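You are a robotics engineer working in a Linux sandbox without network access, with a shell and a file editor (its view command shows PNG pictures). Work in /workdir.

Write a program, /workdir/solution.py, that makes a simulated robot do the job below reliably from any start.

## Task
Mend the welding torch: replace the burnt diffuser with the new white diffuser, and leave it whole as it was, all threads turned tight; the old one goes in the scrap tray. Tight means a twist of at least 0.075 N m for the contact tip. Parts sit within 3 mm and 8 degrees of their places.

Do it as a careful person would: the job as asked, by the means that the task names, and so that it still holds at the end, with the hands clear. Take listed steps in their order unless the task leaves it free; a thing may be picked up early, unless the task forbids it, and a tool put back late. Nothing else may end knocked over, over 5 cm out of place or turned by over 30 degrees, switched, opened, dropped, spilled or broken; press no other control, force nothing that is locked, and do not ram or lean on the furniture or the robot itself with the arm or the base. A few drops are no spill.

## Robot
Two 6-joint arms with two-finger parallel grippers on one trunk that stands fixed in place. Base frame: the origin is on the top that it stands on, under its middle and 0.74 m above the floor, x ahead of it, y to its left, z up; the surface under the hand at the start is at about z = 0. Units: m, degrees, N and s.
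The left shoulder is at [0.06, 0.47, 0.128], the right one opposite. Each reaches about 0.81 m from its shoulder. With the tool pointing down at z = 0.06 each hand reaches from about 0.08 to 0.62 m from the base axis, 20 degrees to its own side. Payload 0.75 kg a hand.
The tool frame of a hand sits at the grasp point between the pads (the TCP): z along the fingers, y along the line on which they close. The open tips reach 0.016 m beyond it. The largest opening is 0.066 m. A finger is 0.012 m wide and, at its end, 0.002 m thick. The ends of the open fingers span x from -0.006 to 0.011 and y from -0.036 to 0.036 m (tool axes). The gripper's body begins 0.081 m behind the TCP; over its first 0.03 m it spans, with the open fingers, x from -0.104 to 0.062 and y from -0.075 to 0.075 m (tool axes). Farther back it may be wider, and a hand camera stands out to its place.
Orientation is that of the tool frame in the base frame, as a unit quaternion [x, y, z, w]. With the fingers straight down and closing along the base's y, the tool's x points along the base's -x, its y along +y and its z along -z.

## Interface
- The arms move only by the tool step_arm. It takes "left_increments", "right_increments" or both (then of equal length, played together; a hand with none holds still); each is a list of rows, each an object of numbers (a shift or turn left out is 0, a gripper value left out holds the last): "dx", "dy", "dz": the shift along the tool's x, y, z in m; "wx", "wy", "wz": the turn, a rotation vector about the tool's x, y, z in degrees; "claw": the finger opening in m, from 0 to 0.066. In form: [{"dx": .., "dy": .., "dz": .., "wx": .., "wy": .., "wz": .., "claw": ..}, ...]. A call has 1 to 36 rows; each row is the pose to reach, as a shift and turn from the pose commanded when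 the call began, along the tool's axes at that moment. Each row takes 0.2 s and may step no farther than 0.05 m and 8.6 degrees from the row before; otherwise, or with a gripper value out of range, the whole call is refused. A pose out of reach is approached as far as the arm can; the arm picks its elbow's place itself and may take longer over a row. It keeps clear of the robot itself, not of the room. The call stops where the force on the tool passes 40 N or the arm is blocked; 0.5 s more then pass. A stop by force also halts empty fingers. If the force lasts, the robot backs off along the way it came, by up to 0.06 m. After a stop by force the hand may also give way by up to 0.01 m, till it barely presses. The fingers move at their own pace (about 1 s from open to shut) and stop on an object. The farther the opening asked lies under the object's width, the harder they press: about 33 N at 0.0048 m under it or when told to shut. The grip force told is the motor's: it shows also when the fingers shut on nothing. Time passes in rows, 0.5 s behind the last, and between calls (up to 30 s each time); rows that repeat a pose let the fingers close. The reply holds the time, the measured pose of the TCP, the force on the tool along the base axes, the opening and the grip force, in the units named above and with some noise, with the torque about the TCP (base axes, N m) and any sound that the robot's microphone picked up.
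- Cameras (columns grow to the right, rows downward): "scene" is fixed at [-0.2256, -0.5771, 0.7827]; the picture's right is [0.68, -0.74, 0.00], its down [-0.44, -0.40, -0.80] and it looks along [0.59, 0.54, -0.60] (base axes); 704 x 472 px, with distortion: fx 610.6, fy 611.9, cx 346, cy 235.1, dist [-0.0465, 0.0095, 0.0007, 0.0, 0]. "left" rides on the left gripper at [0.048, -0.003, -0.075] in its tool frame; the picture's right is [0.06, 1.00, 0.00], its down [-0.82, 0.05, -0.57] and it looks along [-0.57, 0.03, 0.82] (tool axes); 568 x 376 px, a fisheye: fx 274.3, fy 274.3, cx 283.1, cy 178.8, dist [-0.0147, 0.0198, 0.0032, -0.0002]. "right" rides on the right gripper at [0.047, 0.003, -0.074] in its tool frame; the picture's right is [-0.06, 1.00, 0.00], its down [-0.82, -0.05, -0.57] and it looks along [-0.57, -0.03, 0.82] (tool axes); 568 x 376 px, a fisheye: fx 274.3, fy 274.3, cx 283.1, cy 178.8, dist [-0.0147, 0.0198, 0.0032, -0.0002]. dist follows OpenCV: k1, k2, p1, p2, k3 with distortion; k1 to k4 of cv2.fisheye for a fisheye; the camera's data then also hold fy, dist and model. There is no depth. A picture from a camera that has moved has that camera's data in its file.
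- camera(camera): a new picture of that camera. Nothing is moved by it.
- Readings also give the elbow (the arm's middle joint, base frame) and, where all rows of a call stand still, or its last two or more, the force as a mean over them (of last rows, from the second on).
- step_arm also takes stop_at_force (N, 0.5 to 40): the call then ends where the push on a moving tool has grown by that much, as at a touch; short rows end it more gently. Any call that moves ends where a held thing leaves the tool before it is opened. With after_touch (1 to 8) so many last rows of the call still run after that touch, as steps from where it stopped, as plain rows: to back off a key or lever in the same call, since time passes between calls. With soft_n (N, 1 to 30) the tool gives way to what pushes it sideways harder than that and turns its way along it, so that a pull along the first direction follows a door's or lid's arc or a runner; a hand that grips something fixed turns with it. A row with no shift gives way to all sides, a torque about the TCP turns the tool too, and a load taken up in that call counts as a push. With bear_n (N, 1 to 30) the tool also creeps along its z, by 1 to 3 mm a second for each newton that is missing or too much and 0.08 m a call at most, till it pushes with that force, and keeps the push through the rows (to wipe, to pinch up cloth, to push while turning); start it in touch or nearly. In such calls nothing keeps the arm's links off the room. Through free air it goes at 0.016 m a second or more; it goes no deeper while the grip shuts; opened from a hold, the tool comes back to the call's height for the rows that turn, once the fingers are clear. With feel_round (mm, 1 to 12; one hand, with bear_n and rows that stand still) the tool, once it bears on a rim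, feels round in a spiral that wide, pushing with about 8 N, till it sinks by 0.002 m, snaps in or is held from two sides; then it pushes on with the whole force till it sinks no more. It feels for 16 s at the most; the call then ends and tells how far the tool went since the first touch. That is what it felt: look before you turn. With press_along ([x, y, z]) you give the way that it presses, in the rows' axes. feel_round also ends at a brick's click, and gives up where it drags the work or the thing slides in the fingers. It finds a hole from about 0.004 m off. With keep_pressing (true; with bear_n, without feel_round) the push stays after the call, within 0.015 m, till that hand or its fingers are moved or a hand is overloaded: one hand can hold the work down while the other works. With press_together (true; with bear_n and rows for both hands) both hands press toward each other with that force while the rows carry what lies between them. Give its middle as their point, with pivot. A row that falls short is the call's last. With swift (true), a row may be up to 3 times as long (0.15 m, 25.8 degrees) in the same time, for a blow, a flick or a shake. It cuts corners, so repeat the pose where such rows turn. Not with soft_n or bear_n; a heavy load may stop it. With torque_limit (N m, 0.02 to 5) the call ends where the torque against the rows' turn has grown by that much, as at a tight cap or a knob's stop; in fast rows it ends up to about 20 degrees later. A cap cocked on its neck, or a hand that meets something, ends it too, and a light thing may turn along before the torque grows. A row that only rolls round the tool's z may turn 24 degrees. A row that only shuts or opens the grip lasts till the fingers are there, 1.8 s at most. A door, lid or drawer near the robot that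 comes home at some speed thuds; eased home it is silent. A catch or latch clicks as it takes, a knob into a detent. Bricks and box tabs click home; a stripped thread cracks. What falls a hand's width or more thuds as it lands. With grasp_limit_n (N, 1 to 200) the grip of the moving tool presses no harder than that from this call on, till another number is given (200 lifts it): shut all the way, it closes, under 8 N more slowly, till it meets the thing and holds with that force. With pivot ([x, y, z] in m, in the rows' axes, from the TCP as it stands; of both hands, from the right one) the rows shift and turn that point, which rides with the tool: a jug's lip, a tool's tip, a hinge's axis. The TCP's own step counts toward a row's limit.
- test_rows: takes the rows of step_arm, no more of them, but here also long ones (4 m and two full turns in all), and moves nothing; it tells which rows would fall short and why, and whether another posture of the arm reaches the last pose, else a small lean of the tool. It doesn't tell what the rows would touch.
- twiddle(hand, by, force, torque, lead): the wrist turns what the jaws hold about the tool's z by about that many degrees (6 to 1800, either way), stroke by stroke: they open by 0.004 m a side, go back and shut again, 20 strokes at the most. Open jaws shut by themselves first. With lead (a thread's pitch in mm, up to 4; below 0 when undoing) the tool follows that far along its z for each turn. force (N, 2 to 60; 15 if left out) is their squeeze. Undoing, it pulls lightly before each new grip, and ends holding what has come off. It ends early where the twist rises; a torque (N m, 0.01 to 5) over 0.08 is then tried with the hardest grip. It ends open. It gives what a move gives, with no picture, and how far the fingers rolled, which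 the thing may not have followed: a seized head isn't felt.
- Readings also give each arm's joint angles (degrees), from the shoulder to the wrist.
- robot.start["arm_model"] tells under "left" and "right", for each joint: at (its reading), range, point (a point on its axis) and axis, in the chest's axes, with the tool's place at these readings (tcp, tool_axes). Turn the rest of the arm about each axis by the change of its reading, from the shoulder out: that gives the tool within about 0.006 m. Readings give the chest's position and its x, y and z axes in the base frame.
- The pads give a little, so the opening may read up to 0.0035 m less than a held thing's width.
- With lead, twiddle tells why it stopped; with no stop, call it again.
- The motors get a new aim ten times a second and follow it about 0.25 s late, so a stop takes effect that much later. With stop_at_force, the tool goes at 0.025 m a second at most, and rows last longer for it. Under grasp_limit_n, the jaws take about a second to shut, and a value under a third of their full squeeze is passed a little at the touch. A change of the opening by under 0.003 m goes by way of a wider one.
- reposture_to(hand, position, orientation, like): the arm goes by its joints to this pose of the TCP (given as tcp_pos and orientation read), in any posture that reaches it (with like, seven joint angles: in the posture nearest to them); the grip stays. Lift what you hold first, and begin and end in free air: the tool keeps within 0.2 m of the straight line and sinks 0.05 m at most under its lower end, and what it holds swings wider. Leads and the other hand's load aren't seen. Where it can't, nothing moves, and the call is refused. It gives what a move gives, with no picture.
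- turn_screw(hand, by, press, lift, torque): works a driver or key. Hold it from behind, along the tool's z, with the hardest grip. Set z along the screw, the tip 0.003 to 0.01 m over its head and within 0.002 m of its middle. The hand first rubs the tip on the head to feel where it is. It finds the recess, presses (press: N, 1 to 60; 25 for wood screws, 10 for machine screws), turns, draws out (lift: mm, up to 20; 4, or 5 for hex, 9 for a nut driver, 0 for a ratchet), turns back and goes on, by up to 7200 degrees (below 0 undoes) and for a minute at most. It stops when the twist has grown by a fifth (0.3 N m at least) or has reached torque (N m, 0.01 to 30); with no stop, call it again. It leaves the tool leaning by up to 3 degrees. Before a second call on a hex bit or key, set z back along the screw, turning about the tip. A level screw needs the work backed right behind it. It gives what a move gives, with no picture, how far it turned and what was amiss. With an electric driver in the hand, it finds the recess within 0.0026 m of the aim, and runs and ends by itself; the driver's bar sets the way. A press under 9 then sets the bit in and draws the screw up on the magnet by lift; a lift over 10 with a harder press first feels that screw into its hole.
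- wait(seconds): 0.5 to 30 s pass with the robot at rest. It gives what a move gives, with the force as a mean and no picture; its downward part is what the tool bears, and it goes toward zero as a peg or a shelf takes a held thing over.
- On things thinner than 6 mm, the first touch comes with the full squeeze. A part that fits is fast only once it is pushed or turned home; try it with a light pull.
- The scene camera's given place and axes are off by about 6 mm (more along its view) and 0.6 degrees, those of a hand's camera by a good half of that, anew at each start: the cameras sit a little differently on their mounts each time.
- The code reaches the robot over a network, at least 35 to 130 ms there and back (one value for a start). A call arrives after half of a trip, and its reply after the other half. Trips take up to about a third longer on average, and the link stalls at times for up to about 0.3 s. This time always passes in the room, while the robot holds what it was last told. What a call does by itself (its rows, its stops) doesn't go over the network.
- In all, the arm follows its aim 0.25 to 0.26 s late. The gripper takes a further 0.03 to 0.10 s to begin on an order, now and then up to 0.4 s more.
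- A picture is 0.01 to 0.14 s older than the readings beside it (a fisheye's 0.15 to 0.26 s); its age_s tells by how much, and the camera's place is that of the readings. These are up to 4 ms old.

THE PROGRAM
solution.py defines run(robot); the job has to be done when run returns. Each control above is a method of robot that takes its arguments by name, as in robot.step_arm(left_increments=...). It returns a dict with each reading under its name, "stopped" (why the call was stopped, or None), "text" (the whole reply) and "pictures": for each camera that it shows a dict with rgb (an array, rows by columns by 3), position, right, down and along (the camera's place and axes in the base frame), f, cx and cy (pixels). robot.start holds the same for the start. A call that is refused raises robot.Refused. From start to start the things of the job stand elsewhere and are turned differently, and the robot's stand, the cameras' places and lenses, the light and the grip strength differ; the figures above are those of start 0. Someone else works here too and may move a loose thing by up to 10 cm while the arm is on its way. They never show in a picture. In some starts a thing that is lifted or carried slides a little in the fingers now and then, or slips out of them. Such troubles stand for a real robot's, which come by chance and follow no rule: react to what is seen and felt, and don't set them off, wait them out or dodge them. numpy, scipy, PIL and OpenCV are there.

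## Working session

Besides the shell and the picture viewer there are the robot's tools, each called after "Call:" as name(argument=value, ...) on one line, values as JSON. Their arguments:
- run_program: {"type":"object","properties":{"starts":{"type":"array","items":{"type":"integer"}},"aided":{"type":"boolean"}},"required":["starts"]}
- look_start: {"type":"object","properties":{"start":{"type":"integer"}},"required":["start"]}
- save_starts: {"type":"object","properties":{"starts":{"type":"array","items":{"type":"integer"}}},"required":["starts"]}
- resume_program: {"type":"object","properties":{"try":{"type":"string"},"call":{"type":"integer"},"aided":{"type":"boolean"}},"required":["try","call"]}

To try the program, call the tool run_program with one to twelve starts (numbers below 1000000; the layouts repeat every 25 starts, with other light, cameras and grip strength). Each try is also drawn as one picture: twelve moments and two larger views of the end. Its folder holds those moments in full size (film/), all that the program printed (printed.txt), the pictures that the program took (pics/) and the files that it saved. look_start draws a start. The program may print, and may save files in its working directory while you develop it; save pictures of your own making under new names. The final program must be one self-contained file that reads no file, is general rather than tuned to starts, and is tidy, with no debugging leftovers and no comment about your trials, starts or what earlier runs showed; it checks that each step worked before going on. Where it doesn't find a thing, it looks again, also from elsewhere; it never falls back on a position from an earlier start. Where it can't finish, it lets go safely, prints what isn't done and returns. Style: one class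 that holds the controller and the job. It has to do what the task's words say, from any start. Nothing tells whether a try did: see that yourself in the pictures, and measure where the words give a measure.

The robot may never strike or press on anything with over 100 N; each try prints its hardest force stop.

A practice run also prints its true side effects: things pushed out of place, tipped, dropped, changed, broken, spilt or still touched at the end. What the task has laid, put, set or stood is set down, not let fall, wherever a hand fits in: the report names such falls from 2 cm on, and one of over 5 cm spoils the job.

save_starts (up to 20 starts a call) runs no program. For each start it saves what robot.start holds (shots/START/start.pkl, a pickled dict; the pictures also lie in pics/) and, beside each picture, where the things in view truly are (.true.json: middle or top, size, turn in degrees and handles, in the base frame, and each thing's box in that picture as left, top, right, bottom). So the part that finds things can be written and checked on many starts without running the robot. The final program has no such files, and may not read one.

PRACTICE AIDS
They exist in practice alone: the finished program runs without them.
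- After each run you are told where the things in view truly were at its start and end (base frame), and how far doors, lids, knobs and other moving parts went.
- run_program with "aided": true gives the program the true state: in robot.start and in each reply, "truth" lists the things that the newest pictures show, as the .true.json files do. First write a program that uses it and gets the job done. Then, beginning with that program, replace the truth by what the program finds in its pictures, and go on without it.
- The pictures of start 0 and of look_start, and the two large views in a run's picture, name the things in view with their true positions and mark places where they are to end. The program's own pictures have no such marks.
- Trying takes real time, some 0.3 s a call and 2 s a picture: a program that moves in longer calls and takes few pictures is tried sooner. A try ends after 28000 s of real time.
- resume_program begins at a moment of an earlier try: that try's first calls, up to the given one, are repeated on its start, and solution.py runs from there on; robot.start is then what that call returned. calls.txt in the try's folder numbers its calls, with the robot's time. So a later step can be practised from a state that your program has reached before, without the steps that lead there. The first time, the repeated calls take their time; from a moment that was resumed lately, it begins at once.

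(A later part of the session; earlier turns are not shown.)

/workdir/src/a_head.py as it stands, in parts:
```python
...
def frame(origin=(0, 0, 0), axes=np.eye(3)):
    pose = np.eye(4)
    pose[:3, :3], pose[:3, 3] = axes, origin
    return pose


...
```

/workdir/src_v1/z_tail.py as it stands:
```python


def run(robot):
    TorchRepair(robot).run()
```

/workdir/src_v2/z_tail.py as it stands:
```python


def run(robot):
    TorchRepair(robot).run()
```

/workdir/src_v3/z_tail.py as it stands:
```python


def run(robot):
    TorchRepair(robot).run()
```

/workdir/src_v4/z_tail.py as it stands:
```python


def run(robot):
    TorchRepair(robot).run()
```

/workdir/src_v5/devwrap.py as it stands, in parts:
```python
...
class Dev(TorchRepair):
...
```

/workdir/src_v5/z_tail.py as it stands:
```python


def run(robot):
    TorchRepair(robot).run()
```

View /workdir/runs/042_start71/film.png

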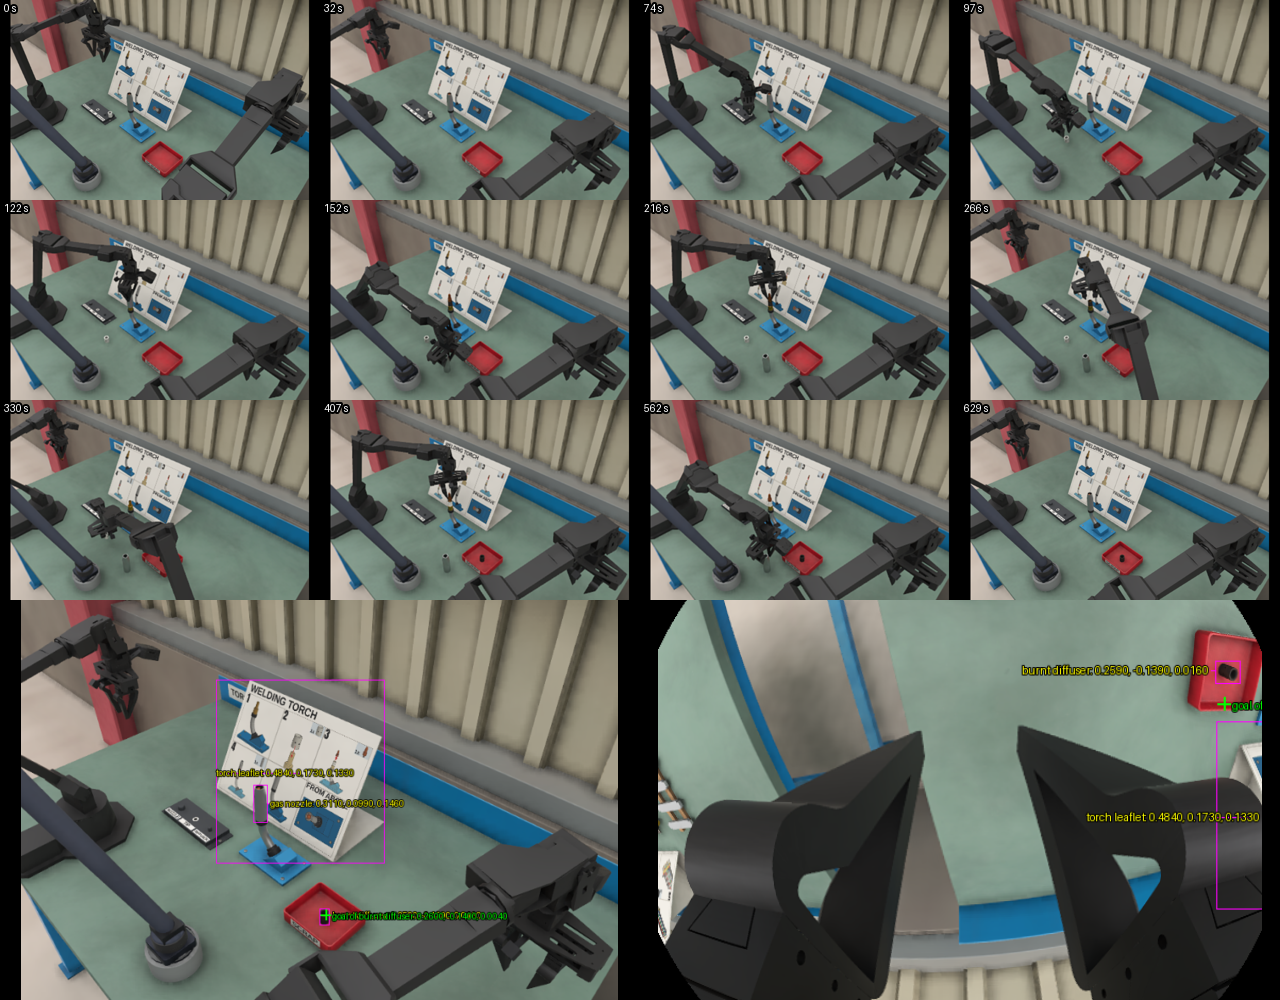

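```bash
cd /workdir; cat src/devwrap.py; ls dev; cat dev/e19.py | head -40
```

```text
# ======== development wrapper ========
import pickle, time, traceback, os
np.set_printoptions(precision=4, suppress=True, linewidth=220)
RESUME = None
TRUE = {"gas nozzle": NOZZLE, "contact tip": TIP, "burnt diffuser": OLD, "white diffuser": NEW, "scrap tray": "tray", "torch leaflet": "leaflet"}


class Counting:
    def __init__(self, robot, dev):
        self.r, self.dev, self.start, self.Refused = robot, dev, robot.start, robot.Refused

    def __getattr__(self, name):
        def call(**kw):
            try:
                rep = getattr(self.r, name)(**kw)
            except self.Refused as e:
                self.dev.note("REFUSED", name, str(e)[:300]); raise
            self.dev.calls += 1
            if rep.get("truth"): self.dev.truth = rep["truth"]
            extra = [l for l in rep["text"].split("\n") if not l.startswith(("left_", "right_", "chest", "time_s", "left joints", "right joints"))]
            if name != "camera" and (extra or rep.get("stopped")): self.dev.note("  TEXT", name, rep.get("stopped"), extra)
            return rep
        return call


class Dev(TorchRepair):
    def __init__(self, robot):
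        self.calls, self.truth, self.log, self.origin, self.cpu = 0, robot.start.get("truth"), [], None, time.process_time()
        self.moves, self.told = [], {}
        self.out = open("debug.txt", "a", buffering=1)
        if "arm_model" in robot.start and robot.start["time_s"] < 0.01:
            super().__init__(Counting(robot, self))
            for t in self.truth or []:
                if t["name"] == "gas nozzle": self.origin = np.array(t["centre"]) * [1, 1, 0]
        else:
            for path in RESUME:
                state = pickle.load(open(path, "rb"))
                if abs(state["now"]["left_tcp_pos"][0] - robot.start["left_tcp_pos"][0]) + abs(state["now"]["right_tcp_pos"][1] - robot.start["right_tcp_pos"][1]) < 0.003: break
            self.__dict__.update(state); self.robot = Counting(robot, self)
            self.turner, self.helper = [self.arms[i] if i is not None else None for i in self.roles]
            if "left_tcp_pos" in robot.start: self.now = robot.start
            self.note("RESUMED", path)

    def note(self, *words):
        print(f"[{self.calls} {self.now['time_s']:.0f}s]", *words, file=self.out)

    def mark(self, tag):
        self.roles = [None if a is None else int(a is self.arms[1]) for a in (self.turner, self.helper)]
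        state = {k: v for k, v in self.__dict__.items() if k not in ("robot", "log", "out", "turner", "helper", "last", "moves")}
        state["now"] = {k: v for k, v in self.now.items() if k != "pictures"}
        pickle.dump(state, open(f"state_{tag}.pkl", "wb"))
        self.note("MARK", tag, "call", self.calls, "cpu", round(time.process_time() - self.cpu))

    def true_parts(self):
        if self.origin is None: return {}
        return {TRUE[t["name"]]: t for t in self.truth or [] if t["name"] in TRUE}

    def compare(self):
        places = dict(self.places, **{a.part: self.pose(a) @ a.grasp for a in self.arms if a.part})
        for name, t in self.true_parts().items():
            if name in PARTS:
                c = (np.array(t["centre"]) - self.origin) * 1e3
                mine = apply(places[name], UP * PARTS[name].length / 2) * 1e3 if name in places else None
                if (mine is None or norm(c - mine) > 2 or any(a.part == name for a in self.arms)) and self.told.get(name) != tuple(c.round()):
                    self.told[name] = tuple(c.round())
                    self.note("      TRUE", name, c.round(1), "tilt", t["tilt"], "yaw", t["yaw"], "| mine-true", None if mine is None else ((mine - c).round(1), round(float(np.degrees(np.arccos(np.clip(places[name][2, 2], -1, 1)))), 1)))

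    def look(self, arm):
        before = pickle.dumps(dict(arms=self.arms, places=self.places, handled=self.handled))
        picture = super().look(arm)
        self.log.append(dict(hand=arm.name, before=before, after=pickle.dumps(dict(arms=self.arms, places=self.places, handled=self.handled)), call=self.calls,
                             pic={k: v for k, v in picture.items() if k not in ("smooth", "hidden")}, truth=self.truth, origin=self.origin,
                             now={k: v for k, v in self.now.items() if k != "pictures"}))
        self.note("LOOK", len(self.log) - 1, arm.name, picture["sure"], "tcp", (self.pose(arm)[:3, 3] * 1e3).round(1), "err", np.degrees(arm.error[:6]).round(1))
        self.compare()
        return picture

    def drive(self, arm, commands, claw=None):
        q0, u0 = self.joints(arm), self.command(arm)
        done = super().drive(arm, commands, claw)
        import sys
        self.moves.append(dict(arm=arm.name, q0=q0, u0=u0, q=self.joints(arm), u=self.command(arm), f=self.now[arm.name + "_wrist_force"], t=self.now[arm.name + "_wrist_torque"],
                               part=arm.part, w=self.opening(arm), by=sys._getframe(1).f_code.co_name + "/" + sys._getframe(2).f_code.co_name, call=self.calls, time=self.now["time_s"]))
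        return done

    def go_on(self):
        self.run()


def run(robot):
    dev = Dev(robot)
    try:
        dev.go_on() if dev.places else dev.run()
    except BaseException:
        dev.note(traceback.format_exc()); print(traceback.format_exc()[-600:])
    finally:
        dev.note("END cpu", round(time.process_time() - dev.cpu))
        pickle.dump(dev.log, open("log.pkl", "wb")); pickle.dump(dev.moves, open("moves.pkl", "wb"))
R.pkl
ba0.py
base.py
bias.py
build.py
cal0.pkl
cal1.pkl
cam.py
cover.py
doff.py
e1.py
e10.py
e11.py
e12.py
e13.py
e14.py
e15.py
e16.py
e17.py
e18.py
e19.py
e2.py
e20.py
e21.py
e3.py
e4.py
e5.py
e6.py
e7.py
e8.py
e9.py
finger.pkl
fingerba.py
fit0.py
fr.py
fr2.py
held.py
kfit.py
kin.py
lg.sh
lib.py
lint.py
mc.py
mc2.py
mdrop.py
mock.py
mockall.sh
mont.py
newset.pkl
selfc.pkl
side.py
spot0.pkl
spot1.pkl
stops.py
sub.py
t1.py
t10.py
t11.py
t12.py
t13.py
t14.py
t15.py
t16.py
t17.py
t18.py
t19.py
t2.py
t20.py
t3.py
t4.py
t5.py
t6.py
t7.py
t8.py
t9.py
START = int(os.getcwd().split("start")[-1])
VARIANT = "none" if START in (26, 28, 33, 36) else "old" if START in (0, 8, 22, 23) else "new"
def zs(self, arm):
    t = [t for t in self.robot.camera(camera=arm.name)["truth"] if t["name"] == "contact tip"]
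    return "?" if not t else "%d/%d/%d@%d" % (round(t[0]["foot_top_z"][0] * 1e3), round(t[0]["centre"][2] * 1e3), round(t[0]["foot_top_z"][1] * 1e3), t[0]["yaw"])
def sweep(self, arm, q0, tag, steps, stop=None, every=0):
    out, last = [], None
    for i, d in enumerate(steps):
        self.roll(arm, d); s = f"{np.degrees(q0 - self.joints(arm)[5]):.0f}:{self.twist(arm):.2f}"
        over = stop and abs(self.twist(arm)) > stop
        if every and (i % every == 0 or over or i == len(steps) - 1):
            z = zs(self, arm)
            if z.split("@")[0] != last or over: s += "[" + z + "]"
            last = z.split("@")[0]
        out.append(s)
        if over: break
    self.note("SWEEP", VARIANT, tag, *out)
    return over
_unscrew = Dev.unscrew
def unscrew(self, arm):
    self.reach_for(arm, TIP, self.grasp_for(TIP, 0), roll=-135); self.grip(arm, TIP)
    q0 = self.joints(arm)[5]; self.note("SWEEP factory", zs(self, arm))
    sweep(self, arm, q0, "factory undo", [1.0] * 8 + [3] * 14 + [10] * 6, every=10)
    sweep(self, arm, q0, "factory far", [5] * 16, every=1)
    self.roll(arm, -130)
    sweep(self, arm, q0, "factory again", [-3] * 50, 0.26, every=50)
    sweep(self, arm, q0, "factory undo 2", [1.0] * 8 + [3] * 14)
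    self.roll(arm, np.degrees(q0 - self.joints(arm)[5]) + 60); self.note_turn(60)
    for _ in range(14):
        self.regrip(arm, 1)
        stroke = self.roll_room(arm, 1); self.roll(arm, stroke); self.note_turn(stroke)
        self.note("SWEEP out", stroke, zs(self, arm))
        if self.places[TIP][2, 3] > TIP_LOOSE[2, 3] - 0.0001 and self.lift(arm, TIP, 0.015 * UP): break
    if VARIANT == "old": self.screw_in(arm)
Dev.unscrew = unscrew
_bring = Dev.bring
def bring(self, name, goal):
    if name == NEW and VARIANT == "none": self.screw_in(self.turner)
    return _bring(self, name, goal)
Dev.bring = bring
```

```bash
cd /workdir && cat > dev/e22.py <<'EOF'
_pinch = Dev.pinch
def pinch(self, arm, pose):
    self.pinches = getattr(self, "pinches", 0) + 1
    _pinch(self, arm, pose @ frame((0, 0.001, 0)) if self.pinches <= 2 else pose)
Dev.pinch = pinch
EOF
python3 dev/build.py dev dev/e22.py
```

```text
1695 lines
```

Call:
run_program(starts=[1,5,7,9,12,19], aided=true)

```text
start 1: the program ran to its end; ended at 712 s after 484 calls; force stops 0; side effects: none; picture: runs/043_start1/film.png
truly, at the start (base frame, m): white diffuser middle [0.253, 0.089, 0.012], turned -171.0 degrees; contact tip middle [0.31, 0.05, 0.163], turned -90.0 degrees; gas nozzle middle [0.31, 0.05, 0.145], turned -90.0 degrees; torch scrap top [0.26, -0.19, 0.004], turned -90.0 degrees; scrap tray middle [0.26, -0.19, 0.015], turned -90.0 degrees; torch leaflet middle [0.512, -0.027, 0.133], turned -105.0 degrees
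truly, at the end (base frame, m): contact tip middle [0.31, 0.05, 0.163], turned 150.0 degrees; gas nozzle middle [0.31, 0.05, 0.145], turned -85.0 degrees; burnt diffuser middle [0.259, -0.189, 0.016], turned -91.0 degrees; torch scrap top [0.26, -0.19, 0.004], turned -90.0 degrees; scrap tray middle [0.26, -0.19, 0.015], turned -90.0 degrees
Trouble: the new diffuser is no longer where it was
The torch is mended.

start 5: the program ran to its end; ended at 820 s after 593 calls; force stops 0; side effects: none; picture: runs/043_start5/film.png
truly, at the start (base frame, m): white diffuser middle [0.32, 0.115, 0.026], turned -70.0 degrees; contact tip middle [0.36, -0.05, 0.163], turned -90.0 degrees; gas nozzle middle [0.36, -0.05, 0.145], turned -90.0 degrees; torch scrap top [0.31, -0.29, 0.004], turned -90.0 degrees; scrap tray middle [0.31, -0.29, 0.015], turned -90.0 degrees; torch leaflet middle [0.523, -0.098, 0.133], turned -94.0 degrees
truly, at the end (base frame, m): white diffuser middle [0.36, -0.05, 0.137], turned -86.0 degrees; gas nozzle middle [0.36, -0.05, 0.145], turned -88.0 degrees; burnt diffuser middle [0.31, -0.288, 0.016], turned -117.0 degrees; torch scrap top [0.31, -0.29, 0.004], turned -90.0 degrees; scrap tray middle [0.31, -0.29, 0.015], turned -90.0 degrees
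The torch is mended.

start 7: the program ran to its end; ended at 781 s after 509 calls; force stops 0; side effects: none; picture: runs/043_start7/film.png
truly, at the start (base frame, m): white diffuser middle [0.283, 0.08, 0.012], turned 94.0 degrees; contact tip middle [0.26, 0.0, 0.163], turned -90.0 degrees; gas nozzle middle [0.26, 0.0, 0.145], turned -90.0 degrees; torch scrap top [0.21, -0.24, 0.004], turned -90.0 degrees; torch leaflet middle [0.48, -0.098, 0.133], turned -97.0 degrees; scrap tray middle [0.21, -0.24, 0.015], turned -90.0 degrees
truly, at the end (base frame, m): contact tip middle [0.26, 0.0, 0.163], turned 107.0 degrees; gas nozzle middle [0.26, -0.001, 0.146], turned -96.0 degrees; burnt diffuser middle [0.215, -0.242, 0.016], turned -101.0 degrees; torch scrap top [0.21, -0.24, 0.004], turned -90.0 degrees; scrap tray middle [0.21, -0.24, 0.015], turned -90.0 degrees
The torch is mended.

start 9: the program ran to its end; ended at 711 s after 500 calls; force stops 0; side effects: none; picture: runs/043_start9/film.png
truly, at the start (base frame, m): white diffuser middle [0.33, 0.161, 0.012], turned -126.0 degrees; contact tip middle [0.31, 0.0, 0.163], turned -90.0 degrees; gas nozzle middle [0.31, 0.0, 0.145], turned -90.0 degrees; torch scrap top [0.26, -0.24, 0.004], turned -90.0 degrees; scrap tray middle [0.26, -0.24, 0.015], turned -90.0 degrees; torch leaflet middle [0.488, -0.003, 0.133], turned -95.0 degrees
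truly, at the end (base frame, m): contact tip middle [0.31, 0.0, 0.163], turned 128.0 degrees; gas nozzle middle [0.311, -0.001, 0.146], turned -94.0 degrees; burnt diffuser middle [0.261, -0.241, 0.016], turned -101.0 degrees; torch scrap top [0.26, -0.24, 0.004], turned -90.0 degrees; scrap tray middle [0.26, -0.24, 0.015], turned -90.0 degrees
The torch is mended.

start 12: the program ran to its end; ended at 688 s after 488 calls; force stops 0; side effects: none; picture: runs/043_start12/film.png
truly, at the start (base frame, m): white diffuser middle [0.438, 0.155, 0.012], turned -164.0 degrees; gas nozzle middle [0.36, 0.1, 0.145], turned -90.0 degrees; torch scrap top [0.31, -0.14, 0.004], turned -90.0 degrees; torch leaflet middle [0.635, 0.038, 0.133], turned -95.0 degrees
truly, at the end (base frame, m): contact tip middle [0.36, 0.1, 0.163], turned 140.0 degrees; gas nozzle middle [0.36, 0.1, 0.145], turned -94.0 degrees; burnt diffuser middle [0.31, -0.136, 0.016], turned -150.0 degrees; torch scrap top [0.31, -0.14, 0.004], turned -90.0 degrees; scrap tray middle [0.31, -0.14, 0.015], turned -90.0 degrees
The torch is mended.

start 19: the program ran to its end; ended at 1313 s after 951 calls; force stops 3, the hardest at 40 N; side effects: none; picture: runs/043_start19/film.png
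truly, at the start (base frame, m): white diffuser middle [0.264, 0.22, 0.012], turned -4.0 degrees; contact tip middle [0.36, 0.05, 0.163], turned -90.0 degrees; gas nozzle middle [0.36, 0.05, 0.145], turned -90.0 degrees; torch scrap top [0.31, -0.19, 0.004], turned -90.0 degrees; scrap tray middle [0.31, -0.19, 0.015], turned -90.0 degrees; torch leaflet middle [0.55, 0.161, 0.133], turned -91.0 degrees
truly, at the end (base frame, m): white diffuser middle [0.36, 0.05, 0.137], turned 152.0 degrees; contact tip middle [0.36, 0.05, 0.163], turned 120.0 degrees; gas nozzle middle [0.361, 0.05, 0.145], turned -116.0 degrees; burnt diffuser middle [0.31, -0.189, 0.016], turned 39.0 degrees; torch scrap top [0.31, -0.19, 0.004], turned -90.0 degrees; scrap tray middle [0.31, -0.19, 0.015], turned -90.0 degrees
Trouble: the right arm was stopped
Trouble: the left arm was stopped
Trouble: the left arm was stopped
Trouble: the left arm was stopped
Trouble: the tip slipped out of the fingers
Trouble: the left arm was stopped
The torch is mended.
```

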